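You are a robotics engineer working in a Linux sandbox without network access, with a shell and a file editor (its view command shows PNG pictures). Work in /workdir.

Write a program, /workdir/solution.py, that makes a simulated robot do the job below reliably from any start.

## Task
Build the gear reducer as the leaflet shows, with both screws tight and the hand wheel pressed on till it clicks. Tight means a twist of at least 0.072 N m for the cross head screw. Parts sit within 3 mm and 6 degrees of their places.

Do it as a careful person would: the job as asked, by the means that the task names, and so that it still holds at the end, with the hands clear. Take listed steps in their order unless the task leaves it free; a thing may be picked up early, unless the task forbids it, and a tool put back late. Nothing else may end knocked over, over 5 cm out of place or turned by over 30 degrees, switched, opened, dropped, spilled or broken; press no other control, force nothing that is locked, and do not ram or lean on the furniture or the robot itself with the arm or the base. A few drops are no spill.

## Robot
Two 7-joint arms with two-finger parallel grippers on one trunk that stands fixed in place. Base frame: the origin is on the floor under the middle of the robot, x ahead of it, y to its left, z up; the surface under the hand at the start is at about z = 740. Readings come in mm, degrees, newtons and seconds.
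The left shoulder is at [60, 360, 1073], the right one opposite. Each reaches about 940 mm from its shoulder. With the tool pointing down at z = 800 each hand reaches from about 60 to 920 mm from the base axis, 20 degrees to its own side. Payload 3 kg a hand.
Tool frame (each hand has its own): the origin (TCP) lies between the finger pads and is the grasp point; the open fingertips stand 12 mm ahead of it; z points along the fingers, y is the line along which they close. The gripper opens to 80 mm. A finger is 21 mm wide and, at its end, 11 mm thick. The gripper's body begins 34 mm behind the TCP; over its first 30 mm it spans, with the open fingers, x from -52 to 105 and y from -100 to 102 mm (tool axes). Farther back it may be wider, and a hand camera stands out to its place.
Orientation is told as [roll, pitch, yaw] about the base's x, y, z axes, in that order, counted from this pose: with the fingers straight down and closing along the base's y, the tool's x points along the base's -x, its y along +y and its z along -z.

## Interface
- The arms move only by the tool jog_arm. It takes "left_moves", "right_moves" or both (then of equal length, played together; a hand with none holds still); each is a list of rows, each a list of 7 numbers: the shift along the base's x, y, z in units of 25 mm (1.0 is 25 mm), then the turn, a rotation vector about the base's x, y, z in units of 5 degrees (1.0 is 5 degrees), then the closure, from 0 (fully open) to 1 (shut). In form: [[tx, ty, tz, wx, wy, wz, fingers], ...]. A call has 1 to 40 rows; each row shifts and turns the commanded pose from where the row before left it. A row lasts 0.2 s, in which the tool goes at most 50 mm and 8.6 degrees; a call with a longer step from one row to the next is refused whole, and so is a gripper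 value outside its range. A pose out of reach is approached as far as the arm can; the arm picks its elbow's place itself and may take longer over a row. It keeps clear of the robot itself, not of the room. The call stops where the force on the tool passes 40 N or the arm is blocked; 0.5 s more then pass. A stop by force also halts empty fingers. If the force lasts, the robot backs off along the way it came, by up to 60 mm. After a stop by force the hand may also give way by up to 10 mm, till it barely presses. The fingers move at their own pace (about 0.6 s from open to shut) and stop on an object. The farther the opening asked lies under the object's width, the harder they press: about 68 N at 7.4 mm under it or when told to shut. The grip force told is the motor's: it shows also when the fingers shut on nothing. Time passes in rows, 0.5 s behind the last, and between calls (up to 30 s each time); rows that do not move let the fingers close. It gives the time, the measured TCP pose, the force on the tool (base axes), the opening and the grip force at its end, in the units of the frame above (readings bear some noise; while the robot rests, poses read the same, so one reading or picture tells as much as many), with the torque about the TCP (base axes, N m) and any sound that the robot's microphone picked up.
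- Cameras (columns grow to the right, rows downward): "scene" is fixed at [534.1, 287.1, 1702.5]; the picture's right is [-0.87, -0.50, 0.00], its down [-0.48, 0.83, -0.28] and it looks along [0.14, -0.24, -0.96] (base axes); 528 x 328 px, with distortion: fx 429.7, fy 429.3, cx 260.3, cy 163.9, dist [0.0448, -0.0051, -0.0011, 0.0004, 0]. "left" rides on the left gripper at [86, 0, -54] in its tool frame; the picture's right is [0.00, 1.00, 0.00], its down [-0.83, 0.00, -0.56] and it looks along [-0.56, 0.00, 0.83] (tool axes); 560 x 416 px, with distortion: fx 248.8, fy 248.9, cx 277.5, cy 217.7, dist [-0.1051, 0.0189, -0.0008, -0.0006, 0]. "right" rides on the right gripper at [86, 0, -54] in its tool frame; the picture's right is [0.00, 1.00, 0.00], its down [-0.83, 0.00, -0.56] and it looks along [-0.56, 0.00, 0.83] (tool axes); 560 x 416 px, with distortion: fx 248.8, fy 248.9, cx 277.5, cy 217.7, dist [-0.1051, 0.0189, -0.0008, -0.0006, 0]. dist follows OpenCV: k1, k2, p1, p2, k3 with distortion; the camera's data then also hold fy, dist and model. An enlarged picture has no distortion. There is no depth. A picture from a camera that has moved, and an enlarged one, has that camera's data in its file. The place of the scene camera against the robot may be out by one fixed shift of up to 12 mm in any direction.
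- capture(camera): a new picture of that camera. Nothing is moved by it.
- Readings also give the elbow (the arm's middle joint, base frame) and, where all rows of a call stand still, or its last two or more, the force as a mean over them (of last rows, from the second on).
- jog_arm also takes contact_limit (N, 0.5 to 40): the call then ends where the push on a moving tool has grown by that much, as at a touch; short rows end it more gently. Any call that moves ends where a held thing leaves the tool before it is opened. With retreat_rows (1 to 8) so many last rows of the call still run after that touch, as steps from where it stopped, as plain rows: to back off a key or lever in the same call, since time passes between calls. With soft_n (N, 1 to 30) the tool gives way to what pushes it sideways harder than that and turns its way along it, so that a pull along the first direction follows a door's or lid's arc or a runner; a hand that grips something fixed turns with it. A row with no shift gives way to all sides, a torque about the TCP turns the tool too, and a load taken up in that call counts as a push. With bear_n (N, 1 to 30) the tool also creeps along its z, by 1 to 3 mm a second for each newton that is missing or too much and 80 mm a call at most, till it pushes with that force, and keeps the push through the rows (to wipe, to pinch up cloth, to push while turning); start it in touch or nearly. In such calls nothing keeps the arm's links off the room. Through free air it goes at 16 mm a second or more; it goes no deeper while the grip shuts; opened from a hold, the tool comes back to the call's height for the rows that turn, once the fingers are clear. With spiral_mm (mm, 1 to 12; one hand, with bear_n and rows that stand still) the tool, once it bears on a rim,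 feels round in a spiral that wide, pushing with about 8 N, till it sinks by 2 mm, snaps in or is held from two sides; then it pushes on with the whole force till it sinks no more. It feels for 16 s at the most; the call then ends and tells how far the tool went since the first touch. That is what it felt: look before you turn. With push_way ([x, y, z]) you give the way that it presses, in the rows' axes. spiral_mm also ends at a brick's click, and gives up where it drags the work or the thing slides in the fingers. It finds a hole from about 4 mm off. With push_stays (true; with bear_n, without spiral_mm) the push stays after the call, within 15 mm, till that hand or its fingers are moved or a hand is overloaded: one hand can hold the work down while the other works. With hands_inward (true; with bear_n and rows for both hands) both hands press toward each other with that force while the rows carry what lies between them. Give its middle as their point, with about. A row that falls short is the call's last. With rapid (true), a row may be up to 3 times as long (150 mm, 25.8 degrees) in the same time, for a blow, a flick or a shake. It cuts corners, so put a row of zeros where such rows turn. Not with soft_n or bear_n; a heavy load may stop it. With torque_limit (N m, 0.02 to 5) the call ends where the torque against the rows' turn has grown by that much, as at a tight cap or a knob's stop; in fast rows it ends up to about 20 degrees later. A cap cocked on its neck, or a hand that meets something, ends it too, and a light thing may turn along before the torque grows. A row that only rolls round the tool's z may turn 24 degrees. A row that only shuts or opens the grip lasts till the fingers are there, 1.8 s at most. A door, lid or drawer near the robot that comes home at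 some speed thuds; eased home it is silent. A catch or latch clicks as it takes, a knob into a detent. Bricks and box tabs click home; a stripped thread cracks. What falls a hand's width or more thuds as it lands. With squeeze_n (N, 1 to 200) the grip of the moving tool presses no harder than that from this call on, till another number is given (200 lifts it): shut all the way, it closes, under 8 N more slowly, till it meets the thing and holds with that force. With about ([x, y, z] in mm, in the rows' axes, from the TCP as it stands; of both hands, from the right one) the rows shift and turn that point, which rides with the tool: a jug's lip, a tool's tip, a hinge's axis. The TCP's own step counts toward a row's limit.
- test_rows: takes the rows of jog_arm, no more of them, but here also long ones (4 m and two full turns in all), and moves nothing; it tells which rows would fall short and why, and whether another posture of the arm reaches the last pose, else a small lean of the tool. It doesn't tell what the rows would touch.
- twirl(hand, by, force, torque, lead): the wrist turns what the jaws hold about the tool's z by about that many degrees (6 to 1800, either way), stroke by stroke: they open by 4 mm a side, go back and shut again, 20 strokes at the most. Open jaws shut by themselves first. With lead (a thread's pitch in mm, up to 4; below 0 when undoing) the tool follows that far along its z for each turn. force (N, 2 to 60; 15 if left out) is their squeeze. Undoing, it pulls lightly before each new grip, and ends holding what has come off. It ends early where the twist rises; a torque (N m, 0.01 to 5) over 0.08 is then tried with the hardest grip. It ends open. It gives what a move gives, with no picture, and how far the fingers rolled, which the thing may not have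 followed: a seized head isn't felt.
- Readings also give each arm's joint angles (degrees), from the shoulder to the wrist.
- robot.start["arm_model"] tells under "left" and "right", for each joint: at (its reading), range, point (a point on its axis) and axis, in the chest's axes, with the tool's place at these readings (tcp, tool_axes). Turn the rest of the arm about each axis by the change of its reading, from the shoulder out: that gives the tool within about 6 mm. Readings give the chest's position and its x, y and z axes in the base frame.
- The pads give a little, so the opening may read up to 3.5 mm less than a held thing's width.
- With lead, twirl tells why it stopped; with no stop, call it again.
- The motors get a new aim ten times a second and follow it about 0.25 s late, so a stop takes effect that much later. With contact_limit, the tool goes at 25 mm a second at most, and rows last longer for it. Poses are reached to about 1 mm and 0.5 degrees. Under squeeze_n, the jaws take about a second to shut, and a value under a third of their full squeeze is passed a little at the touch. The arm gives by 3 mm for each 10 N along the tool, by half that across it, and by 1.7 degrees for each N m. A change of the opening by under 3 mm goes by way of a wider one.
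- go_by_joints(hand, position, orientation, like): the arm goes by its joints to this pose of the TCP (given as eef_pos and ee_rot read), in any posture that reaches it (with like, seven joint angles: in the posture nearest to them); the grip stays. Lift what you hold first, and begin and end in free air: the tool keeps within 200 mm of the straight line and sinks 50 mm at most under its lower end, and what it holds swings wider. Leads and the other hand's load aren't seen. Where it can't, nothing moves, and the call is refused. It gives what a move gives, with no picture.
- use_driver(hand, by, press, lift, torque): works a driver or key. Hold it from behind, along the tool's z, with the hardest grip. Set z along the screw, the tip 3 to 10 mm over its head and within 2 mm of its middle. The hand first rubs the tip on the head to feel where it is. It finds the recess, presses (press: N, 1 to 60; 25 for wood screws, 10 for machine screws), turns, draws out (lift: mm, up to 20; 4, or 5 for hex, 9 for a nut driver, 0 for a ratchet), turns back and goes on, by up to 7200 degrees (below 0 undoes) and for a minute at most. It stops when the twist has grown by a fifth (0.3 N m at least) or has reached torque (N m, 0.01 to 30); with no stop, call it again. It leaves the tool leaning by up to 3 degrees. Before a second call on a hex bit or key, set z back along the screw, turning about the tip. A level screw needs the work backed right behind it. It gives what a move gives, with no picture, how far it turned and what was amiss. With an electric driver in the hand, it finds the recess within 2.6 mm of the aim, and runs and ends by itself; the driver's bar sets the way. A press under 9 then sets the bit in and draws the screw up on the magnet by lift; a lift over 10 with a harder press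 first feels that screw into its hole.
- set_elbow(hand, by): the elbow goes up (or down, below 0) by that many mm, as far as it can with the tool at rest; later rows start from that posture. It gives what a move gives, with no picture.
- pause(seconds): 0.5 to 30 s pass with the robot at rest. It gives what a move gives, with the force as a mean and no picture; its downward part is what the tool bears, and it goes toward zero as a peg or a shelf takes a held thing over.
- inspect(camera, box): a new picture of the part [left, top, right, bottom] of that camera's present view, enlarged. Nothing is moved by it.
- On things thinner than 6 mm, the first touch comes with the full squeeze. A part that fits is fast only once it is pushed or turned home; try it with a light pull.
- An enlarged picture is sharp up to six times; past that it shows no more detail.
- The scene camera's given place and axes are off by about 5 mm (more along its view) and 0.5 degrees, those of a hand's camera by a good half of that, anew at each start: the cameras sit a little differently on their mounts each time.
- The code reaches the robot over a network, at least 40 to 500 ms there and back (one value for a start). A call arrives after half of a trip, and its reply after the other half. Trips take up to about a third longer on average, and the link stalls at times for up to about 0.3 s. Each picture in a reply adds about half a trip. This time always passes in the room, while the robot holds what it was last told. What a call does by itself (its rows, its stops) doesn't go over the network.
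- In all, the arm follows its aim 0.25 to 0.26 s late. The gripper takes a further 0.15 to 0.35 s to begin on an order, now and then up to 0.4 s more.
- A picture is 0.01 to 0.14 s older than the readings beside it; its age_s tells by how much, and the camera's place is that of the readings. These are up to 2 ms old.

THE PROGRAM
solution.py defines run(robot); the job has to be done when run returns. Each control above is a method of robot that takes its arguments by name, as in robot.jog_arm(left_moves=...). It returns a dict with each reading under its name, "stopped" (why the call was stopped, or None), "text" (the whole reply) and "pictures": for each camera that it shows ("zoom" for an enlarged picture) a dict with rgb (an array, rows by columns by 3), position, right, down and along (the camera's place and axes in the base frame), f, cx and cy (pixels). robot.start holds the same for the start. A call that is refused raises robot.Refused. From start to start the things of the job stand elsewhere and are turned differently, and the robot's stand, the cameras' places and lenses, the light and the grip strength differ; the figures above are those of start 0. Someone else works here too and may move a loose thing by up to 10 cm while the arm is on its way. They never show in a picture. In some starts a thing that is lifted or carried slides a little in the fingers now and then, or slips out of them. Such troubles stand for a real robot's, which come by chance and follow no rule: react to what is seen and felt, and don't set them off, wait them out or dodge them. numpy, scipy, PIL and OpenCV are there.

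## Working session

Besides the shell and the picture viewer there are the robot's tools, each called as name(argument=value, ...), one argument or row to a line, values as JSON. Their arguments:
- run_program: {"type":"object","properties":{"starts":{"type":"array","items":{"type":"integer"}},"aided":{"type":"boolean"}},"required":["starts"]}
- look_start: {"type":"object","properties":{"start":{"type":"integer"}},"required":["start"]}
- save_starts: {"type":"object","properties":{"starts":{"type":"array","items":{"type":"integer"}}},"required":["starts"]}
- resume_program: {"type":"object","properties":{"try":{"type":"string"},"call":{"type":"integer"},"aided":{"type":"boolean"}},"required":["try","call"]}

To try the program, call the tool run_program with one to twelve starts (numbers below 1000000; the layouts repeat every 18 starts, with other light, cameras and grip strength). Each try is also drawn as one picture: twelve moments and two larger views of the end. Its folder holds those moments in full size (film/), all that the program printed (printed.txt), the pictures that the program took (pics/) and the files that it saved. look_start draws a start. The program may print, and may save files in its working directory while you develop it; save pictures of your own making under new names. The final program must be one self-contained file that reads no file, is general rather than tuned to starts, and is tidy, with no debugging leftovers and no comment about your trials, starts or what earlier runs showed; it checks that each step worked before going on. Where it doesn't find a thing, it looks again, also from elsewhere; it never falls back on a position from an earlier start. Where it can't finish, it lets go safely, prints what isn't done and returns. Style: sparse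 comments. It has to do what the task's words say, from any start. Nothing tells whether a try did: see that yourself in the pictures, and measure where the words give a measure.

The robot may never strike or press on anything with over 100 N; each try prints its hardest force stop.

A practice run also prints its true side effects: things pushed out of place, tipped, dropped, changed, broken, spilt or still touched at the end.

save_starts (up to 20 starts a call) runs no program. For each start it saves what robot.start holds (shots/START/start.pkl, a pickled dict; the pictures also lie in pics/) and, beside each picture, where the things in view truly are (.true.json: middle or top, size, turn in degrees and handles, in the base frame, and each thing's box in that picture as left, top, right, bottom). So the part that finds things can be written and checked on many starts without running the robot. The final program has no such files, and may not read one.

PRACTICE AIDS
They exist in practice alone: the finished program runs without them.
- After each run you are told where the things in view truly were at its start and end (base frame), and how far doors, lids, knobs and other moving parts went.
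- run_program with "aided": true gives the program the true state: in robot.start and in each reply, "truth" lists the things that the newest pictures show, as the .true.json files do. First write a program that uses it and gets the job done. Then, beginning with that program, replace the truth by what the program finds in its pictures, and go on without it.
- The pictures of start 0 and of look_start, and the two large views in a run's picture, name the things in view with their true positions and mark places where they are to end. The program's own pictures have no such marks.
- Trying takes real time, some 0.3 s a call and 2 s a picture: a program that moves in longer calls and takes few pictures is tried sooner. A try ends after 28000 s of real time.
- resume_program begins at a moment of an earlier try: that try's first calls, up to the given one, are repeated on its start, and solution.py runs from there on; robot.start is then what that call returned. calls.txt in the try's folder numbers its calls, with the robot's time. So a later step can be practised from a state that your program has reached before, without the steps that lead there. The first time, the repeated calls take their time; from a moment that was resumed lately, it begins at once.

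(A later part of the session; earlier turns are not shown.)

run_program(
  starts=[9],
  aided=true,
)

```text
start 9: the program ran to its end; ended at 321 s after 183 calls; force stops 0; side effects: none; picture: runs/022_start9/film.png
truly, at the start (base frame, mm): reducer base middle [638.0, 48.0, 769.0], turned -127.0 degrees; flanged bush middle [730.0, 192.0, 748.0], turned -106.0 degrees; input shaft middle [791.0, 336.0, 783.0], turned -87.0 degrees; flanged bush middle [860.0, 227.0, 748.0], turned -115.0 degrees; short shaft middle [793.0, 293.0, 774.0], turned -87.0 degrees; flanged bush middle [674.0, 356.0, 748.0], turned -88.0 degrees; short shaft middle [795.0, 250.0, 774.0], turned -87.0 degrees; pinion gear middle [605.0, 190.0, 757.0], turned -107.0 degrees; double gear middle [640.0, 285.0, 757.0], turned -97.0 degrees; gear spacer middle [684.0, -145.0, 747.0], turned -81.0 degrees; output gear middle [578.0, -91.0, 751.0], turned -91.0 degrees; bearing bridge middle [791.0, 23.0, 758.0], turned -67.0 degrees; cross head screw middle [796.0, 207.0, 757.0], turned -87.0 degrees; cross head screw middle [798.0, 164.0, 757.0], turned -87.0 degrees; hand wheel middle [772.0, -119.0, 749.0], turned -61.0 degrees; shaft holder middle [795.0, 251.0, 748.0], turned -87.0 degrees
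truly, at the end (base frame, mm): reducer base middle [639.0, 49.0, 769.0], turned -128.0 degrees; flanged bush middle [730.0, 192.0, 748.0], turned -106.0 degrees; input shaft middle [791.0, 336.0, 783.0], turned -87.0 degrees; flanged bush middle [860.0, 227.0, 748.0], turned -115.0 degrees; short shaft middle [793.0, 293.0, 774.0], turned -87.0 degrees; flanged bush middle [674.0, 356.0, 748.0], turned -88.0 degrees; short shaft middle [795.0, 250.0, 774.0], turned -87.0 degrees; pinion gear middle [605.0, 190.0, 757.0], turned -107.0 degrees; double gear middle [640.0, 285.0, 757.0], turned -97.0 degrees; gear spacer middle [684.0, -145.0, 747.0], turned -81.0 degrees; output gear middle [578.0, -91.0, 751.0], turned -91.0 degrees; bearing bridge middle [639.0, 50.0, 803.0], turned -128.0 degrees; cross head screw middle [688.0, 112.0, 803.0], turned -148.0 degrees; cross head screw middle [798.0, 164.0, 757.0], turned -87.0 degrees; hand wheel middle [772.0, -119.0, 749.0], turned -61.0 degrees; bridge rest middle [791.0, 23.0, 747.0], turned -67.0 degrees
out 0.27 N m
[178s #66]  twirled [  0.18   0.98  -4.53   0.18  -0.28 172.12] -88.80 [('reduce', -127.0, [639.0, 49.0, 769.0]), ('cross ', -144.0, [687.0, 113.0, 803.0])]
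[189s #74]  zero [-0.01  0.01  0.01]
[199s #82]  step 0 -128.60 6.90 [-0.01 -0.02  0.04] [-0.6 -0.4  1.3] [('reduce', -127.0, [639.0, 49.0, 770.0]), ('cross ', -144.0, [687.0, 113.0, 803.0])]
[208s #89]  step 1 -132.50 7.20 [-0.03 -0.01  0.04] [-0.5 -0.3  0.1] [('reduce', -127.0, [639.0, 49.0, 769.0]), ('cross ', -145.0, [687.0, 113.0, 803.0])]
[216s #96]  step 2 -136.40 7.20 [ 0.01 -0.02  0.03] [-0.4  1.2 -0.6] [('reduce', -127.0, [639.0, 49.0, 769.0]), ('cross ', -145.0, [687.0, 113.0, 803.0])]
[224s #103]  step 3 -140.80 7.60 [-0.    0.04  0.01] [0.5 0.5 1.5] [('reduce', -127.0, [639.0, 49.0, 769.0]), ('cross ', -145.0, [687.0, 113.0, 803.0])]
[232s #110]  step 4 -144.50 7.60 [-0.02 -0.01  0.03] [-0.6 -0.3  0.2] [('reduce', -127.0, [639.0, 49.0, 769.0]), ('cross ', -145.0, [687.0, 113.0, 803.0])]
[240s #117]  step 5 -148.50 7.60 [ 0.01 -0.    0.06] [-0.9  0.8  1.4] [('reduce', -127.0, [639.0, 49.0, 769.0]), ('cross ', -146.0, [687.0, 113.0, 803.0])]
[249s #124]  step 6 -152.60 7.20 [ 0.01 -0.01  0.03] [-1.7 -0.4  0.7] [('reduce', -127.0, [639.0, 50.0, 769.0]), ('cross ', -146.0, [688.0, 113.0, 803.0])]
[257s #131]  step 7 -156.50 7.20 [0.03 0.   0.02] [-0.4  0.   0.3] [('reduce', -127.0, [639.0, 50.0, 769.0]), ('cross ', -146.0, [688.0, 113.0, 803.0])]
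[265s #138]  step 8 -160.80 7.10 [ 0.04  0.02 -0.03] [0.2 0.4 0. ] [('reduce', -127.0, [639.0, 50.0, 769.0]), ('cross ', -146.0, [688.0, 113.0, 803.0])]
[274s #145]  step 9 -164.80 6.80 [-0.03 -0.03 -0.03] [-0.1  0.1 -0.8] [('reduce', -127.0, [639.0, 50.0, 770.0]), ('cross ', -146.0, [688.0, 113.0, 803.0])]
[282s #152]  step 10 -168.60 7.30 [ 0.06  0.01 -0.03] [ 0.8 -1.9 -0.7] [('reduce', -127.0, [639.0, 50.0, 769.0]), ('cross ', -146.0, [688.0, 113.0, 803.0])]
[290s #159]  step 11 -172.60 7.20 [ 0.04 -0.01  0.  ] [2.3 1.8 1.2] [('reduce', -128.0, [639.0, 49.0, 769.0]), ('cross ', -146.0, [688.0, 112.0, 803.0])]
[298s #166]  step 12 -176.40 7.30 [ 0.01 -0.03  0.08] [ 0.4  1.  -0.8] [('reduce', -128.0, [639.0, 49.0, 769.0]), ('cross ', -147.0, [688.0, 112.0, 803.0])]
[306s #173]  step 13 179.50 7.40 [ 0.02 -0.01  0.09] [ 0.6 -0.8  0.6] [('reduce', -128.0, [639.0, 49.0, 769.0]), ('cross ', -148.0, [688.0, 112.0, 803.0])]
[320s #183]  zero [0.01 0.   0.  ] [('reduce', -128.0, [639.0, 49.0, 769.0]), ('cross ', -148.0, [688.0, 112.0, 803.0])]
```

```bash
cd /workdir; sed -n '/=====/,$p' runs/022_start9/printed.txt | cut -c1-250 | head -20
```

```text
=====
[74s #36] n008 base 0.55 0.66 [-0.42 -0.47 -0.25 -0.15 -0.2  -0.61] [0.07 0.09 0.08 0.04 0.04 0.03]
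[94s #42]  stroke True [ 0.28  2.08 -1.73  0.16 -0.18 83.32] -169.10 7.60 [ 0. -1.  0.] [-0.04 -0.01  0.  ] [('reduce', -127.0, [639.0, 49.0, 769.0]), ('cross ', -13.0, [687.0, 113.0, 806.0])]
[105s #47]  stroke True [ 0.58  2.58 -2.13  0.21  0.06 83.42] -169.50 8.20 [0.7 0.4 0. ] [ 0.02 -0.05  0.02] [('reduce', -127.0, [639.0, 50.0, 770.0]), ('cross ', 73.0, [687.0, 114.0, 805.0])]
[117s #52]  stroke True [-0.22  0.88 -2.63  0.11  0.03 83.62] -169.00 7.60 [-1.6 -0.1 -0.3] [-0.08  0.09  0.03] [('reduce', -126.0, [638.0, 49.0, 769.0]), ('cross ', 158.0, [685.0, 113.0, 804.0])]
[128s #57]  stroke True [ 0.18  2.28 -2.13  0.06 -0.21 83.72] -168.80 7.90 [-0.9  1.4  0.3] [-0.02  0.02 -0.01] [('reduce', -127.0, [639.0, 49.0, 769.0]), ('cross ', -118.0, [687.0, 113.0, 804.0])]
[139s #62]  stroke True [  1.88   0.78  -1.43  -0.22  -0.4  175.32] -85.60 7.60 [0.  2.4 1.7] [ 0.   -0.05 -0.03] [('reduce', -127.0, [639.0, 49.0, 769.0]), ('cross ', 61.0, [687.0, 113.0, 803.0])]
   <twirl #65> fingers rolled: 241.0 | strokes: 5 | stopped: it turns too hard, or the strokes slip, at about 0.27 N m
[178s #66]  twirled [  0.18   0.98  -4.53   0.18  -0.28 172.12] -88.80 [('reduce', -127.0, [639.0, 49.0, 769.0]), ('cross ', -144.0, [687.0, 113.0, 803.0])]
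[189s #74]  zero [-0.01  0.01  0.01]
[199s #82]  step 0 -128.60 6.90 [-0.01 -0.02  0.04] [-0.6 -0.4  1.3] [('reduce', -127.0, [639.0, 49.0, 770.0]), ('cross ', -144.0, [687.0, 113.0, 803.0])]
[208s #89]  step 1 -132.50 7.20 [-0.03 -0.01  0.04] [-0.5 -0.3  0.1] [('reduce', -127.0, [639.0, 49.0, 769.0]), ('cross ', -145.0, [687.0, 113.0, 803.0])]
[216s #96]  step 2 -136.40 7.20 [ 0.01 -0.02  0.03] [-0.4  1.2 -0.6] [('reduce', -127.0, [639.0, 49.0, 769.0]), ('cross ', -145.0, [687.0, 113.0, 803.0])]
[224s #103]  step 3 -140.80 7.60 [-0.    0.04  0.01] [0.5 0.5 1.5] [('reduce', -127.0, [639.0, 49.0, 769.0]), ('cross ', -145.0, [687.0, 113.0, 803.0])]
[232s #110]  step 4 -144.50 7.60 [-0.02 -0.01  0.03] [-0.6 -0.3  0.2] [('reduce', -127.0, [639.0, 49.0, 769.0]), ('cross ', -145.0, [687.0, 113.0, 803.0])]
[240s #117]  step 5 -148.50 7.60 [ 0.01 -0.    0.06] [-0.9  0.8  1.4] [('reduce', -127.0, [639.0, 49.0, 769.0]), ('cross ', -146.0, [687.0, 113.0, 803.0])]
[249s #124]  step 6 -152.60 7.20 [ 0.01 -0.01  0.03] [-1.7 -0.4  0.7] [('reduce', -127.0, [639.0, 50.0, 769.0]), ('cross ', -146.0, [688.0, 113.0, 803.0])]
[257s #131]  step 7 -156.50 7.20 [0.03 0.   0.02] [-0.4  0.   0.3] [('reduce', -127.0, [639.0, 50.0, 769.0]), ('cross ', -146.0, [688.0, 113.0, 803.0])]
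[265s #138]  step 8 -160.80 7.10 [ 0.04  0.02 -0.03] [0.2 0.4 0. ] [('reduce', -127.0, [639.0, 50.0, 769.0]), ('cross ', -146.0, [688.0, 113.0, 803.0])]
[274s #145]  step 9 -164.80 6.80 [-0.03 -0.03 -0.03] [-0.1  0.1 -0.8] [('reduce', -127.0, [639.0, 50.0, 770.0]), ('cross ', -146.0, [688.0, 113.0, 803.0])]
```

```bash
cd /workdir && ls -la . src && wc -l src/*.py *.py && cat build.sh && cat src/a_geom.py
```

```text
.:
total 11096
drwxr-xr-x  8 agent agent     4096 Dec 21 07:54 .
drwxr-xr-x 22 root  root      4096 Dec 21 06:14 ..
drwxr-xr-x  2 agent agent     4096 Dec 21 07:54 __pycache__
-rwxr-xr-x  1 agent agent      247 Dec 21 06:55 build.sh
-rw-r--r--  1 agent agent     4117 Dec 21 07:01 dev.py
-rw-r--r--  1 agent agent     3704 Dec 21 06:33 dv.py
-rw-r--r--  1 agent agent     6720 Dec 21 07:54 exp.py
-rw-r--r--  1 agent agent     4172 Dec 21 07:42 exp_head.py
-rw-r--r--  1 agent agent     5819 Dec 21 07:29 exp_tail.py
-rw-r--r--  1 agent agent 11182616 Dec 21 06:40 he.pkl
-rw-r--r--  1 agent agent     2411 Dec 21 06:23 lib0.py
drwxr-xr-x  2 agent agent     4096 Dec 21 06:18 pics
drwxr-xr-x 25 agent agent     4096 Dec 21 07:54 runs
-rw-r--r--  1 agent agent      568 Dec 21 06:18 sheet.py
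drwxr-xr-x 20 agent agent     4096 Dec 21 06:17 shots
-rw-r--r--  1 agent agent    47485 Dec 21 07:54 solution.py
drwxr-xr-x  2 agent agent     4096 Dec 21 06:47 src
drwxr-xr-x  3 agent agent     4096 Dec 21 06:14 start0
-rw-r--r--  1 agent agent     1688 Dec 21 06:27 t1.py
-rw-r--r--  1 agent agent     1302 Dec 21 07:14 t10.py
-rw-r--r--  1 agent agent     3612 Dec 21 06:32 t2.py
-rw-r--r--  1 agent agent     1415 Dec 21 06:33 t3.py
-rw-r--r--  1 agent agent      721 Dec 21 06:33 t4.py
-rw-r--r--  1 agent agent     2508 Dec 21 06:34 t5.py
-rw-r--r--  1 agent agent      998 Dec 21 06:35 t6.py
-rw-r--r--  1 agent agent     1298 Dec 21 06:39 t7.py
-rw-r--r--  1 agent agent     2634 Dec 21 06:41 t8.py
-rw-r--r--  1 agent agent      546 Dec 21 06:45 t9.py
-rw-r--r--  1 agent agent      742 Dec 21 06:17 tab.py

src:
total 48
drwxr-xr-x 2 agent agent  4096 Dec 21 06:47 .
drwxr-xr-x 8 agent agent  4096 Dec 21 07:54 ..
-rw-r--r-- 1 agent agent 14594 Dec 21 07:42 a_geom.py
-rw-r--r-- 1 agent agent  7317 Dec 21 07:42 b_parts.py
-rw-r--r-- 1 agent agent  6662 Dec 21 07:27 c_arm.py
-rw-r--r-- 1 agent agent  8062 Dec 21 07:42 d_cell.py
   349 src/a_geom.py
   149 src/b_parts.py
   148 src/c_arm.py
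   157 src/d_cell.py
    75 dev.py
    61 dv.py
   132 exp.py
    86 exp_head.py
   111 exp_tail.py
    43 lib0.py
    11 sheet.py
  1011 solution.py
    22 t1.py
    28 t10.py
    46 t2.py
    21 t3.py
    14 t4.py
    32 t5.py
    18 t6.py
    20 t7.py
    39 t8.py
    10 t9.py
    14 tab.py
  2597 total
#!/bin/bash
cd /workdir; cat src/[a-y]_*.py dev.py > solution.py
if [ -n "$2" ]; then echo "STATE = '$(base64 -w0 $2)'" >> solution.py; else echo "STATE = None" >> solution.py; fi
cat ${1:-exp.py} >> solution.py; python3 -m py_compile solution.py
import cv2
import numpy as np
from scipy import ndimage
from scipy.optimize import least_squares
from scipy.spatial.transform import Rotation

TABLE = 740.0
UP = np.array([0.0, 0.0, 1.0])
DOWNWARD = np.diag([-1.0, 1.0, -1.0])


# ---------------------------------------------------------------- geometry

def rot(vector):
    return Rotation.from_rotvec(np.asarray(vector, float), degrees=True).as_matrix()


def rotvec(matrix):
    return Rotation.from_matrix(matrix[:3, :3]).as_rotvec(degrees=True)


def frame(place=(0, 0, 0), turn=None):
    pose = np.eye(4)
    pose[:3, 3] = place
    if turn is not None:
        pose[:3, :3] = turn if np.ndim(turn) == 2 else rot([0, 0, turn])
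    return pose


def inv(pose):
    return np.linalg.inv(pose)


def carry(pose, points):
    return np.asarray(points, float) @ pose[:3, :3].T + pose[:3, 3]


def shifted(pose, by):
    return frame(by) @ pose


def nudged(pose, step):
    """The pose shifted by step[:3] and turned about its own origin by step[3:], in the outer axes."""
    return frame(pose[:3, 3] + step[:3], rot(step[3:]) @ pose[:3, :3])


def difference(a, b):
    return np.r_[a[:3, 3] - b[:3, 3], rotvec(a[:3, :3] @ b[:3, :3].T)]


def yaw_of(pose):
    return np.degrees(np.arctan2(pose[1, 0], pose[0, 0]))


def lean_of(pose):
    return np.degrees(np.arccos(np.clip(pose[2, 2], -1, 1)))


def wrap(angle, period=360.0):
    return (angle + period / 2) % period - period / 2


def norm(vector):
    return float(np.linalg.norm(vector))


def polar(radius, degrees):
    angle = np.radians(degrees)
    return np.stack([radius * np.cos(angle), radius * np.sin(angle)], -1)


# ---------------------------------------------------------------- shapes

class Round:
    """A body of revolution; the profile lists (z, radius) from the bottom up."""

    def __init__(self, profile, at=(0, 0), rims=None):
        self.z, self.r = np.array(profile, float).T
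        self.at = np.array(at, float)
        self.rims = range(len(profile)) if rims is None else rims

    def contains(self, points):
        z = points[..., 2]
        away = np.hypot(points[..., 0] - self.at[0], points[..., 1] - self.at[1])
        return away < np.interp(z, self.z, self.r, left=0, right=0)

    def lines(self, eye, pitch, hollow):
        for i in self.rims:
            count = max(16, int(2 * np.pi * self.r[i] / pitch))
            angles = np.arange(count) * 360 / count
            yield (np.c_[self.at + polar(self.r[i], angles), np.full(count, self.z[i])],
                   np.c_[polar(1, angles + 90), np.zeros(count)])
        toward = eye[:2] - self.at
        for i in range(len(self.z) - 1):
            if not hollow and self.r[i] == self.r[i + 1] and norm(toward) > 2 * self.r[i]:
                middle = np.degrees(np.arctan2(toward[1], toward[0]))
                half = np.degrees(np.arccos(self.r[i] / norm(toward)))
                for side in self.at + polar(self.r[i], np.array([middle - half, middle + half])):
                    yield segment([*side, self.z[i]], [*side, self.z[i + 1]], pitch)


class Prism:
    """An upright prism whose outline can be seen whole from its middle."""

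    def __init__(self, outline, low, high, at=(0, 0), levels=None, uprights=True):
        self.at = np.array(at, float)
        self.outline = np.array(outline, float)
        self.low, self.high, self.uprights = low, high, uprights
        self.levels = (low, high) if levels is None else levels
        after = np.roll(self.outline, -1, 0)
        dense = np.concatenate([np.linspace(a, b, 60) for a, b in zip(self.outline, after)])
        self.reach = np.interp(np.linspace(-np.pi, np.pi, 1441), np.arctan2(dense[:, 1], dense[:, 0]),
                               np.hypot(*dense.T), period=2 * np.pi)

    def contains(self, points):
        x, y, z = points[..., 0] - self.at[0], points[..., 1] - self.at[1], points[..., 2]
        reach = self.reach[np.rint(np.arctan2(y, x) * 720 / np.pi + 720).astype(int)]
        return (z > self.low) & (z < self.high) & (np.hypot(x, y) < reach)

    def lines(self, eye, pitch, hollow):
        corners = self.outline + self.at
        for a, b in zip(corners, np.roll(corners, -1, 0)):
            for z in self.levels:
                yield segment([*a, z], [*b, z], pitch)
            if self.uprights:
                yield segment([*a, self.low], [*a, self.high], pitch)


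class Strokes:
    """Free lines that only count as edges."""

    def __init__(self, pairs):
        self.pairs = pairs

    def lines(self, eye, pitch, hollow):
        return [segment(a, b, pitch) for a, b in self.pairs]


def segment(a, b, pitch):
    a, b = np.array(a, float), np.array(b, float)
    count = max(1, int(norm(b - a) / pitch))
    share = (np.arange(count) + 0.5)[:, None] / count
    return a + share * (b - a), np.tile((b - a) / norm(b - a), (count, 1))


def rectangle(length, width):
    return np.array([[1, 1], [-1, 1], [-1, -1], [1, -1]]) * [length / 2, width / 2]


def hexagon(across, turn=0.0):
    return polar(across / np.sqrt(3), np.arange(6) * 60 + turn)


class Shape:
    def __init__(self, bodies, holes=(), marks=(), pitch=1.0):
        self.bodies, self.holes, self.marks, self.pitch = bodies, holes, marks, pitch

    def contains(self, points):
        inside = np.zeros(points.shape[:-1], bool)
        for body in self.bodies:
            inside |= body.contains(points)
        for hole in self.holes:
            inside[inside] = ~hole.contains(points[inside])
        return inside

    def edges(self, eye):
        lines = [line for group in (self.bodies, self.holes, self.marks) for item in group
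                 for line in item.lines(eye, self.pitch, group is self.holes)]
        return [np.concatenate(part) for part in zip(*lines)]


class Group:
    """Shapes that keep their places among each other, given as (shape, pose) pairs."""

    def __init__(self, members):
        self.members = members

    def contains(self, points):
        return np.any([shape.contains(carry(inv(pose), points)) for shape, pose in self.members], 0)

    def edges(self, eye):
        lines = [(pose, *shape.edges(carry(inv(pose), eye))) for shape, pose in self.members]
        return (np.concatenate([carry(pose, points) for pose, points, _ in lines]),
                np.concatenate([ways @ pose[:3, :3].T for pose, _, ways in lines]))


RAY = np.r_[0.5:6:0.5, 6:30:1.0, 30:170:2.5]


def unhidden(points, eye, scene):
    """Which points can be seen from the eye past the (shape, pose) pairs of the scene."""
    way = eye - points
    way /= np.linalg.norm(way, axis=1, keepdims=True)
    seen = np.ones(len(points), bool)
    for shape, pose in scene:
        back = inv(pose)
        rays = carry(back, points[seen])[:, None] + (way[seen] @ back[:3, :3].T)[:, None] * RAY[:, None]
        seen[seen] = ~shape.contains(rays).any(1)
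    return seen


# ---------------------------------------------------------------- pictures

class View:
    """A picture without distortion, and the pose of the camera that took it."""

    def __init__(self, picture, pose=None):
        self.f, self.centre = picture["f"], np.array([picture["cx"], picture["cy"]])
        self.rgb = np.ascontiguousarray(picture["rgb"])
        if picture.get("dist") is not None:
            lens = np.array([[self.f, 0, picture["cx"]], [0, picture["fy"], picture["cy"]], [0, 0, 1]])
            self.rgb = cv2.undistort(self.rgb, lens, np.array(picture["dist"], float))
        if pose is None:
            pose = frame(picture["position"], np.array([picture[k] for k in ("right", "down", "along")]).T)
        self.pose = pose
        self.size = np.array(self.rgb.shape[1::-1])
        self.tone = cv2.GaussianBlur(self.rgb.astype(np.float32) + 25, (0, 0), 0.7)

    @property
    def eye(self):
        return self.pose[:3, 3]

    def project(self, points):
        local = (points - self.eye) @ self.pose[:3, :3]
        return self.centre + self.f * local[..., :2] / np.maximum(local[..., 2:], 1)

    def ground(self, pixels, z):
        flat = (np.asarray(pixels, float) - self.centre) / self.f
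        way = np.concatenate([flat, np.ones(flat.shape[:-1] + (1,))], -1) @ self.pose[:3, :3].T
        return self.eye + way * (z - self.eye[2]) / way[..., 2:]

    def shows(self, pixels, margin=3):
        return ((pixels > margin) & (pixels < self.size - 1 - margin)).all(-1)

    def scale(self, point):
        return self.f / ((point - self.eye) @ self.pose[:3, 2])

    def sample(self, pixels, image=None):
        image = self.tone if image is None else image
        flat = pixels.reshape(-1, 2).astype(np.float32)
        rows = np.resize(flat, (len(flat) // 4096 + 1, 4096, 2))
        values = cv2.remap(image, rows, None, cv2.INTER_LINEAR, borderMode=cv2.BORDER_REPLICATE)
        return values.reshape(-1, *image.shape[2:])[:len(flat)].reshape(pixels.shape[:-1] + image.shape[2:])


def outline(view, shape, pose, scene=()):
    """The shape's edge points that the view shows, and their directions, in the shape's frame."""
    points, ways = shape.edges(carry(inv(pose), view.eye))
    world = carry(pose, points)
    keep = view.shows(view.project(world))
    keep[keep] = unhidden(world[keep], view.eye, [(shape, pose), *scene])
    return points[keep], ways[keep]


def across(view, pose, points, ways):
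    pixels = view.project(carry(pose, points))
    along = view.project(carry(pose, points + 0.05 * ways)) - pixels
    along /= np.linalg.norm(along, axis=1, keepdims=True) + 1e-9
    return pixels, np.c_[-along[:, 1], along[:, 0]]


def nearest_edges(view, pixels, normals, reach):
    """Offset along each normal to the likeliest edge in the picture, and that edge's strength."""
    steps = np.arange(-np.ceil(reach) - 1.5, np.ceil(reach) + 2, 0.5)
    line = pixels[:, None] + steps[:, None] * normals[:, None]
    aside = normals[:, None, ::-1] * [1, -1]
    tone = sum(view.sample(line + k * aside) for k in (-1.2, 0, 1.2)) / 3
    slope = np.linalg.norm((tone[:, 2:] - tone[:, :-2]) / tone.mean(1, keepdims=True), axis=2)
    before, middle, after = slope[:, :-2], slope[:, 1:-1], slope[:, 2:]
    peaks = (middle > before) & (middle >= after)
    best = np.argmax(peaks * np.sqrt(middle) * np.exp(-(steps[2:-2] / reach) ** 2), 1)
    before, middle, after, peaks = (a[np.arange(len(best)), best] for a in (before, middle, after, peaks))
    offset = steps[2:-2][best] + 0.25 * (after - before) / np.maximum(2 * middle - before - after, 1e-6)
    return offset * peaks, middle * peaks


class Fit:
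    def __init__(self, pose, support, spread):
        self.pose, self.support, self.spread = pose, support, spread


def fit(views, shape, pose, slack, scene=(), reach=2.0, pivot=(0, 0, 0), expect=None):
    """Fits the shape's edges to the pictures; slack tells how far the pivot may be off (mm, degrees)."""
    back = frame(-np.asarray(pivot, float))
    start, pose = (pose if expect is None else expect) @ frame(pivot), pose @ frame(pivot)
    prior = np.diag(1 / np.square(np.asarray(slack, float)))
    for stage, window in enumerate(np.geomspace(reach, min(reach, 0.3), 8)):
        if stage % 3 == 0:
            seen = [outline(view, shape, pose @ back, scene) for view in views]
        terms = []
        for view, (points, ways) in zip(views, seen):
            if len(points) < 8:
                continue
            points = points - pivot
            pixels, normals = across(view, pose, points, ways)
            width = max(2.0, window * view.scale(pose[:3, 3]))
            offset, strength = nearest_edges(view, pixels, normals, width)
            slopes = np.stack([((view.project(carry(nudged(pose, step), points)) - pixels) * normals).sum(1)
                               for step in np.eye(6) * 0.01], 1) / 0.01
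            terms.append((slopes, offset, strength, np.full(len(offset), width)))
        if not terms:
            return Fit(pose @ back, 0.0, np.asarray(slack, float))
        slopes, offset, strength, width = (np.concatenate(part) for part in zip(*terms))
        step = np.zeros(6)
        for _ in range(4):
            miss = offset - slopes @ step
            weight = np.clip(strength / 0.1, 0, 1) / (1 + (3 * miss / width) ** 2) * 4 / width ** 2
            hessian = slopes.T @ (slopes * weight[:, None]) + prior
            step = np.linalg.solve(hessian, slopes.T @ (weight * offset) - prior @ difference(pose, start))
        pose = nudged(pose, step)
    support = np.mean((np.abs(miss) < 0.5 * width) & (strength > 0.025))
    return Fit(pose @ back, support, np.sqrt(np.diag(np.linalg.inv(hessian))))


def edge_maps(view, blur):
    """For twelve directions, how clearly an edge runs across that direction at each pixel."""
    tone = np.log(cv2.GaussianBlur(view.tone, (0, 0), blur))
    gx, gy = (cv2.Sobel(tone, cv2.CV_32F, *order) * (np.hypot(blur, 1) / 8) for order in ((1, 0), (0, 1)))
    xx, xy, yy = (gx * gx).sum(2), (gx * gy).sum(2), (gy * gy).sum(2)
    sizes = [np.sqrt(np.maximum(c * c * xx + 2 * c * s * xy + s * s * yy, 0))
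             for c, s in polar(1, np.arange(12) * 15).astype(np.float32)]
    return [(sizes[i] - sizes[i - 6]) / (sizes[i] + sizes[i - 6] + 0.04) for i in range(12)]


def search(view, shape, poses, radius, scene=(), grain=0.5, level=True):
    """Slides each pose's outline over the picture, up to radius mm; gives (score, pose), best first."""
    scale = view.scale(poses[0][:3, 3])
    blur = max(0.8, grain * scale)
    stride = max(1, int(blur * 0.8))
    span = int(np.ceil(radius * scale / stride)) * stride
    maps = [np.pad(m, span) for m in edge_maps(view, blur)]
    found = []
    for pose in poses:
        points, ways = outline(view, shape, pose, scene)
        if len(points) < 8:
            continue
        every = 1 + len(points) // 500
        pixels, normals = across(view, pose, points[::every], ways[::every])
        kinds = np.rint(np.arctan2(normals[:, 1], normals[:, 0]) * 12 / np.pi).astype(int) % 12
        score = sum(maps[k][v:v + 2 * span + 1:stride, u:u + 2 * span + 1:stride]
                    for (u, v), k in zip(np.rint(pixels).astype(int), kinds)) / len(kinds)
        slide = np.array(np.unravel_index(np.argmax(score), score.shape))[::-1] * stride - span
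        middle = carry(pose, points.mean(0))
        if level:
            shift = view.ground(view.project(middle) + slide, middle[2]) - middle
        else:
            shift = view.pose[:3, :2] @ slide / view.scale(middle)
        found.append((float(score.max()), shifted(pose, shift)))
    return sorted(found, key=lambda entry: -entry[0]) or [(0.0, poses[0])]
```

```bash
cd /workdir && cat src/b_parts.py src/c_arm.py
```

```text
# ---------------------------------------------------------------- the kit

PLATE, POST_TOP, FLANGE_TOP = 13.6, 59.0, 21.3
AXLES = (-46.3, -6.0, 34.3)
POSTS = (-80.0, 80.0)
HOLDER_SLOTS = (-86.0, -43.0, 0.0, 43.0, 86.0)


def teeth(count, phase):
    """Outline of an involute gear of module 2."""
    radii = np.array([count - 2.5, count - 0.7, count + 0.7, count + 2.0])
    roll = np.arccos(np.minimum(1, count * np.cos(np.radians(20)) / radii))
    half = np.degrees((np.pi / 2 - 0.05) / count + 0.0149 - np.tan(roll) + roll)
    return np.concatenate([polar(np.r_[radii, radii[::-1]], np.r_[-half, half[::-1]] + (k + phase) * 360 / count)
                           for k in range(count)])


def bore(radius, chamfer, low, high, at=(0, 0)):
    return Round([(low, radius + chamfer), (low + chamfer, radius), (high - chamfer, radius),
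                  (high, radius + chamfer)], at)


def flat(outline, z, at=(0, 0)):
    return Prism(outline, z, z, at, levels=[z], uprights=False)


def gear_shape(wheels, height):
    bodies = [Prism(teeth(count, phase), low, high, uprights=False) for count, phase, low, high in wheels]
    bodies.append(Round([(bodies[-1].high, 9.5), (height - 0.4, 9.5), (height, 9.1)], rims=[0, 2]))
    return Shape(bodies, [Prism(hexagon(10.8, 30), 0, height, uprights=False)], pitch=0.8)


def shaft_shape(length):
    return Shape([Round([(0, 3), (1, 4), (12, 4)], rims=[0, 1]), Prism(hexagon(10, 30), 12, 49),
                  Round([(49, 4), (length - 1, 4), (length, 3)], rims=[1, 2])], pitch=0.6)


class Kind:
    """A sort of part: it stands on its origin, and the pads take it at grip_z, that far ahead of the TCP."""

    def __init__(self, name, shape, width=0.0, grip_z=0.0, ahead=0.0, period=0.0, flats=None):
        self.name, self.shape, self.width, self.period = name, shape, width, period
        self.grip, self.ahead, self.flats = np.array([0.0, 0.0, grip_z]), ahead, flats
        points = np.concatenate([shape.edges(np.array(eye))[0] for eye in ([900, 0, 0], [0, 900, 0])])
        self.cloud = points[np.unique(np.rint(points / 2.5), axis=0, return_index=True)[1]]
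        self.height, self.radius = points[:, 2].max(), np.hypot(*points[:, :2].T).max()
        self.middle = np.array([0.0, 0.0, self.height / 2])
        self.size = np.hypot(2 * self.radius, self.height)


BASE = Kind("base", Shape(
    [Prism(rectangle(192, 60), 0, PLATE, levels=[PLATE], uprights=False),
     *[Round([(PLATE, 7), (POST_TOP - 0.4, 7), (POST_TOP, 6.6)], (x, 0), rims=[2]) for x in POSTS]],
    [*[bore(6.95, 0.8, -1, PLATE, (x, 0)) for x in AXLES], *[bore(2.4, 0.6, 45, POST_TOP, (x, 0)) for x in POSTS]],
    [flat(rectangle(30.6, 7.5), PLATE, (AXLES[0], -22.7))], pitch=1.5), period=360)
HOLDER = Kind("holder", Shape([Prism(rectangle(210, 50), 0, 16)], pitch=2.0), period=360)
REST = Kind("bridge rest", Shape(
    [Prism(rectangle(134, 40), 0, 3), *[Prism(rectangle(10, 38), 3, 14, (x, 0)) for x in (-62, 62)]], pitch=2.0),
    period=180)
BUSH = Kind("bush", Shape(
    [Round([(0, 6.3), (0.6, 6.9), (9, 6.9), (9, 9.6), (9.4, 10), (16.3, 10), (16.7, 9.6)], rims=[0, 1, 4, 5, 6])],
    [bore(4.25, 0.8, 0, 16.7)], pitch=0.5), 20, 13.0, 9.0)
INPUT_SHAFT = Kind("input shaft", shaft_shape(78), 10, 44.0, 4.0, 60, range(30, 360, 60))
SHORT_SHAFT = Kind("short shaft", shaft_shape(60), 10, 42.0, 3.0, 60, range(30, 360, 60))
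SPACER = Kind("spacer", Shape(
    [Round([(0, 9.1), (0.4, 9.5), (13.1, 9.5), (13.5, 9.1)])], [bore(6.2, 0.8, 0, 13.5)], pitch=0.5), 19, 9.0, 7.0)
DOUBLE_GEAR = Kind("double gear", gear_shape([(26, 0.5, 0, 10), (14, 0, 10, 24)], 35), 19, 30.5, 7.5, 180)
PINION = Kind("pinion", gear_shape([(14, 0, 0, 10)], 35), 19, 29.5, 6.0, 180)
OUTPUT_GEAR = Kind("output gear", gear_shape([(26, 0.5, 0, 10)], 21.75), 19, 17.0, 7.0, 180)
BRIDGE = Kind("bridge", Shape(
    [Prism(rectangle(179.5, 25.6), 0, 8)],
    [*[bore(4.3, 1.2, 0, 8, (x, 0)) for x in AXLES], *[bore(2.75, 1.2, 0, 8, (x, 0)) for x in POSTS]],
    [flat(rectangle(31, 5.5), 8, (AXLES[0], -9.8))]), 26, 4.0, 4.0, 360, (0, 180))
SCREW = Kind("screw", Shape(
    [Round([(0, 2), (0.5, 2.5), (12, 2.5), (12, 4.5), (15.15, 4.5), (16, 3.65)], rims=[0, 3, 4, 5])],
    [Round([(13, 0.1), (16, 2.9)], rims=[1])], pitch=0.3), 9, 14.0, 7.5)
WHEEL = Kind("hand wheel", Shape(
    [Round([(0, 14.8), (16.2, 14.8), (18, 13.1)])], [bore(4, 0.8, 0, 14)], pitch=0.6), 30, 10.0, 5.0)


class Part:
    """One thing on the table. Once it is built in, its pose is counted from the part it rides on."""

    def __init__(self, kind, pose=None):
        self.kind, self.local, self.host = kind, pose, None

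    @property
    def pose(self):
        return self.local if self.host is None else self.host.pose @ self.local

    @pose.setter
    def pose(self, pose):
        self.local = pose if self.host is None else inv(self.host.pose) @ pose

    @property
    def middle(self):
        return carry(self.pose, self.kind.middle)


# ---------------------------------------------------------------- the hand

MOUNT = frame([86, 0, -54], np.array([[0, 1, 0], [-0.827, 0, -0.5622], [-0.5622, 0, 0.827]]).T)


def finger_edges(opening):
    """The edges of fingers and palm that the hand's own camera sees, in the tool frame."""
    strokes = [((8.6, 9.4, -4.9), (8.6, 9.4, 8.7)), ((8.6, 14.3, -4.9), (8.6, 14.3, 8.7)),
               ((8.6, 1, 9.66), (8.6, 13.3, 9.66)), ((-9.3, 1, -5.2), (-9.3, 6.5, -5.2)),
               ((7.6, 8, -5.9), (-8.3, 8, -5.9)), ((10.15, 17.4, -10.35), (10.15, 25.2, -22.35)),
               ((-10.35, 11, -10.35), (-10.35, 17.3, -22.35))]
    both = [(np.array(pair) + [0, opening / 2, 0]) * [1, side, 1] for pair in strokes for side in (-1, 1)]
    return Shape([], marks=[Strokes([*both, ((16.65, -45, -35.1), (16.65, 45, -35.1))])], pitch=0.7)


def hand_boxes(opening):
    """Rows of (low, high) corners in the tool frame: the two fingers first, then the rest of the hand."""
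    finger = np.array([[[-10.5, 0, -6], [10.5, 14.5, 8.5]], [[-6.5, 0, 8.5], [6.5, 14.5, 12]],
                       [[-10.5, 8, -15], [10.5, 21, -6]], [[-10.5, 12, -35], [10.5, 27, -15]]]) + [0, opening / 2, 0]
    rest = [[[-33, -104, -130], [33, 104, -33.5]], [[-54, -22, -130], [-20, 22, -43]],
            [[68, -26, -130], [107, 26, -52]], [[33, -26, -130], [107, 26, -62]]]
    return np.concatenate([finger, np.sort(finger * [1, -1, 1], axis=1), rest])


class Hand:
    """The hand as something that hides things from a camera."""

    def __init__(self, opening):
        self.boxes = np.concatenate([hand_boxes(opening)[:8], [[[-18, -102, -70], [18, 102, -34]]]])

    def contains(self, points):
        return np.any([((points > low) & (points < high)).all(-1) for low, high in self.boxes], 0)


CORNERS = np.array([[i, j, k] for i in (0, 1) for j in (0, 1) for k in (0, 1)])


def clearance(tool, boxes, cloud):
    """The least distance from the boxes of a hand at that pose to the points."""
    local = carry(inv(tool), cloud)
    local = local[(np.abs(local) < 130).all(1)][:, None]
    outside = np.maximum(boxes[:, 0] - local, local - boxes[:, 1])
    gaps = np.linalg.norm(np.maximum(outside, 0), axis=2) + np.minimum(outside.max(2), 0)
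    return gaps.min(initial=50.0)


def lowest(tool, boxes):
    return carry(tool, boxes[:, CORNERS, [0, 1, 2]].reshape(-1, 3))[:, 2].min()


class Trouble(Exception):
    """A step did not go as it should."""


def tool_turn(yaw, pitch=0.0, roll=0.0):
    return Rotation.from_euler("xyz", [roll, pitch, yaw], degrees=True).as_matrix() @ DOWNWARD


def split_turn(pose):
    """A tool's orientation as a heading, and a lean (rotation vector) that follows it."""
    lean = np.cross(-UP, pose[:3, 2])
    lean *= np.degrees(np.arctan2(norm(lean), -pose[2, 2])) / max(norm(lean), 1e-9)
    return yaw_of(rot(-lean) @ pose[:3, :3] @ DOWNWARD), lean


class Arm:
    def __init__(self, robot, name):
        self.robot, self.name, self.side = robot, name, 1 if name == "left" else -1
        self.shoulder = np.array([60.0, 360.0 * self.side, 1073.0])
        self.reply = robot.start
        self.lens = robot.start["pictures"][name]
        self.pose, self.samples = self.measured(), 1
        self.closure = 0.0
        self.mount = MOUNT
        self.heard = ""

    def reading(self, what):
        return np.array(self.reply[f"{self.name}_{what}"], float)

    def measured(self):
        roll, pitch, yaw = self.reading("ee_rot")
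        return frame(self.reading("eef_pos"), tool_turn(yaw, pitch, roll))

    @property
    def opening(self):
        return float(self.reading("opening"))

    def bearing(self, pose):
        return np.degrees(np.arctan2(*(pose[:3, 3] - self.shoulder)[1::-1]))

    def twist(self, pose):
        """About what the last joint would read at that pose."""
        return wrap(self.side * (split_turn(pose)[0] - self.bearing(pose)) + 45) - 45

    def spare_reach(self, pose):
        axis = pose[:3, 2]
        wrist = pose[:3, 3] - 207 * axis - self.shoulder
        along = wrist @ axis
        return 719 - np.hypot(norm(wrist - along * axis) - 88, along)

    def reaches(self, pose, spare=5.0):
        return self.spare_reach(pose) > spare and -195 < self.twist(pose) < 100

    def take_reply(self, reply, goal=None):
        """Readings are noisy, so the told pose is kept and drawn slowly toward them while they agree."""
        self.reply = reply
        self.heard += str(reply.get("sound", ""))
        measured = self.measured()
        if goal is not None and not reply["stopped"]:
            off = difference(measured, goal)
            load = norm(self.reading("force"))
            if norm(off[:3]) < 4 + 2.5 / self.samples + 0.35 * load and norm(off[3:]) < 1.5 + 0.1 * load:
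                if load < 2 and norm(difference(goal, self.pose)) > 3:
                    self.samples = min(self.samples + 1, 8)
                    goal = nudged(goal, off / self.samples)
                self.pose = goal
                return True
        self.pose, self.samples = measured, 1
        return False

    def follow(self, poses, **options):
        """Runs through the poses, one a row; tells whether the last was reached."""
        for first in range(0, len(poses), 40):
            chain = [self.pose, *poses[first:first + 40]]
            rows = [[*map(float, difference(b, a) / [25, 25, 25, 5, 5, 5]), float(self.closure)]
                    for a, b in zip(chain, chain[1:])]
            if not self.take_reply(self.robot.jog_arm(**{f"{self.name}_moves": rows}, **options), chain[-1]):
                return False
        return True

    def line(self, start, goal, pace=35.0, ease=True):
        """Poses along a straight line; the wrist turns the way that its range allows."""
        (yaw_a, lean_a), (_, lean_b) = split_turn(start), split_turn(goal)
        swing = self.side * (self.twist(goal) - self.twist(start)) + self.bearing(goal) - self.bearing(start)
        shift = goal[:3, 3] - start[:3, 3]
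        rows = max(norm(shift) / pace, (abs(swing) + norm(lean_b - lean_a)) / min(7.5, pace / 2))
        speed = np.ones(max(1, int(np.ceil(rows))))
        if ease and rows > 0.6:
            speed = np.r_[0.4, speed, 0.4]
        return [frame(start[:3, 3] + s * shift, rot(lean_a + s * (lean_b - lean_a)) @ tool_turn(yaw_a + s * swing))
                for s in np.cumsum(speed) / speed.sum()]

    def move(self, *goals, pace=35.0, **options):
        poses = [self.pose]
        for goal in goals:
            poses += self.line(poses[-1], goal, pace, ease="contact_limit" not in options)
        return self.follow(poses[1:], **options)

    def go(self, *goals, pace=35.0):
        if self.move(*goals, pace=pace):
            return
        near = not self.reply["stopped"] and norm(difference(self.pose, goals[-1])) < 15
        if not (near and self.move(goals[-1], pace=pace)):
            raise Trouble(f"the {self.name} hand did not get where it was sent")

    def rest(self, rows=3):
        self.follow([self.pose] * rows)
        return self.reading("force")

    def bear(self, force, rows=8, soft=1.0):
        """Presses straight down with that force, and gives way to the sides."""
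        self.follow([self.pose] * rows, bear_n=force, soft_n=soft, push_way=[0, 0, -1])
        self.take_reply(self.reply)

    def open_to(self, width):
        self.closure = float(np.clip(1 - width / 80, 0, 1))
        self.follow([self.pose] * 3)

    def shut(self, force):
        self.closure = 1.0
        self.follow([self.pose] * 6, squeeze_n=force)

    def look(self, point=None, size=None, pose=None):
        """A picture of this hand's camera; enlarged so that size mm round the point fill it."""
        camera = (self.pose if pose is None else pose) @ self.mount
        if point is None:
            return View(self.robot.capture(camera=self.name)["pictures"][self.name], camera)
        lens = self.lens
        x, y, depth = carry(inv(camera), point)
        squared = (x * x + y * y) / depth ** 2
        scale = lens["f"] / depth * (1 + lens["dist"][0] * squared + lens["dist"][1] * squared ** 2)
        full = np.array(lens["rgb"].shape[1::-1])
        half = np.clip(size * scale / full[1], 1 / 6.5, 1) * full / 2
        middle = np.clip([lens["cx"] + scale * x, lens["cy"] + scale * y], half, full - half)
        box = [int(v) for v in np.rint(np.r_[middle - half, middle + half])]
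        return View(self.robot.inspect(camera=self.name, box=box)["pictures"]["zoom"], camera)

    def calibrate(self):
        """Finds how the camera sits on the hand from a picture of the fingers."""
        view = self.look([0, 0, -8], 75, np.eye(4))
        edges = finger_edges(self.opening)
        guesses = [frame(self.mount[:3, 2] * depth) for depth in range(-18, 19, 3)]
        found = fit([view], edges, search(view, edges, guesses, 8, level=False)[0][1], [5, 5, 5, 0.4, 0.4, 0.4])
        if found.support > 0.75:
            self.mount = inv(found.pose) @ self.mount
        return found.support > 0.75
```

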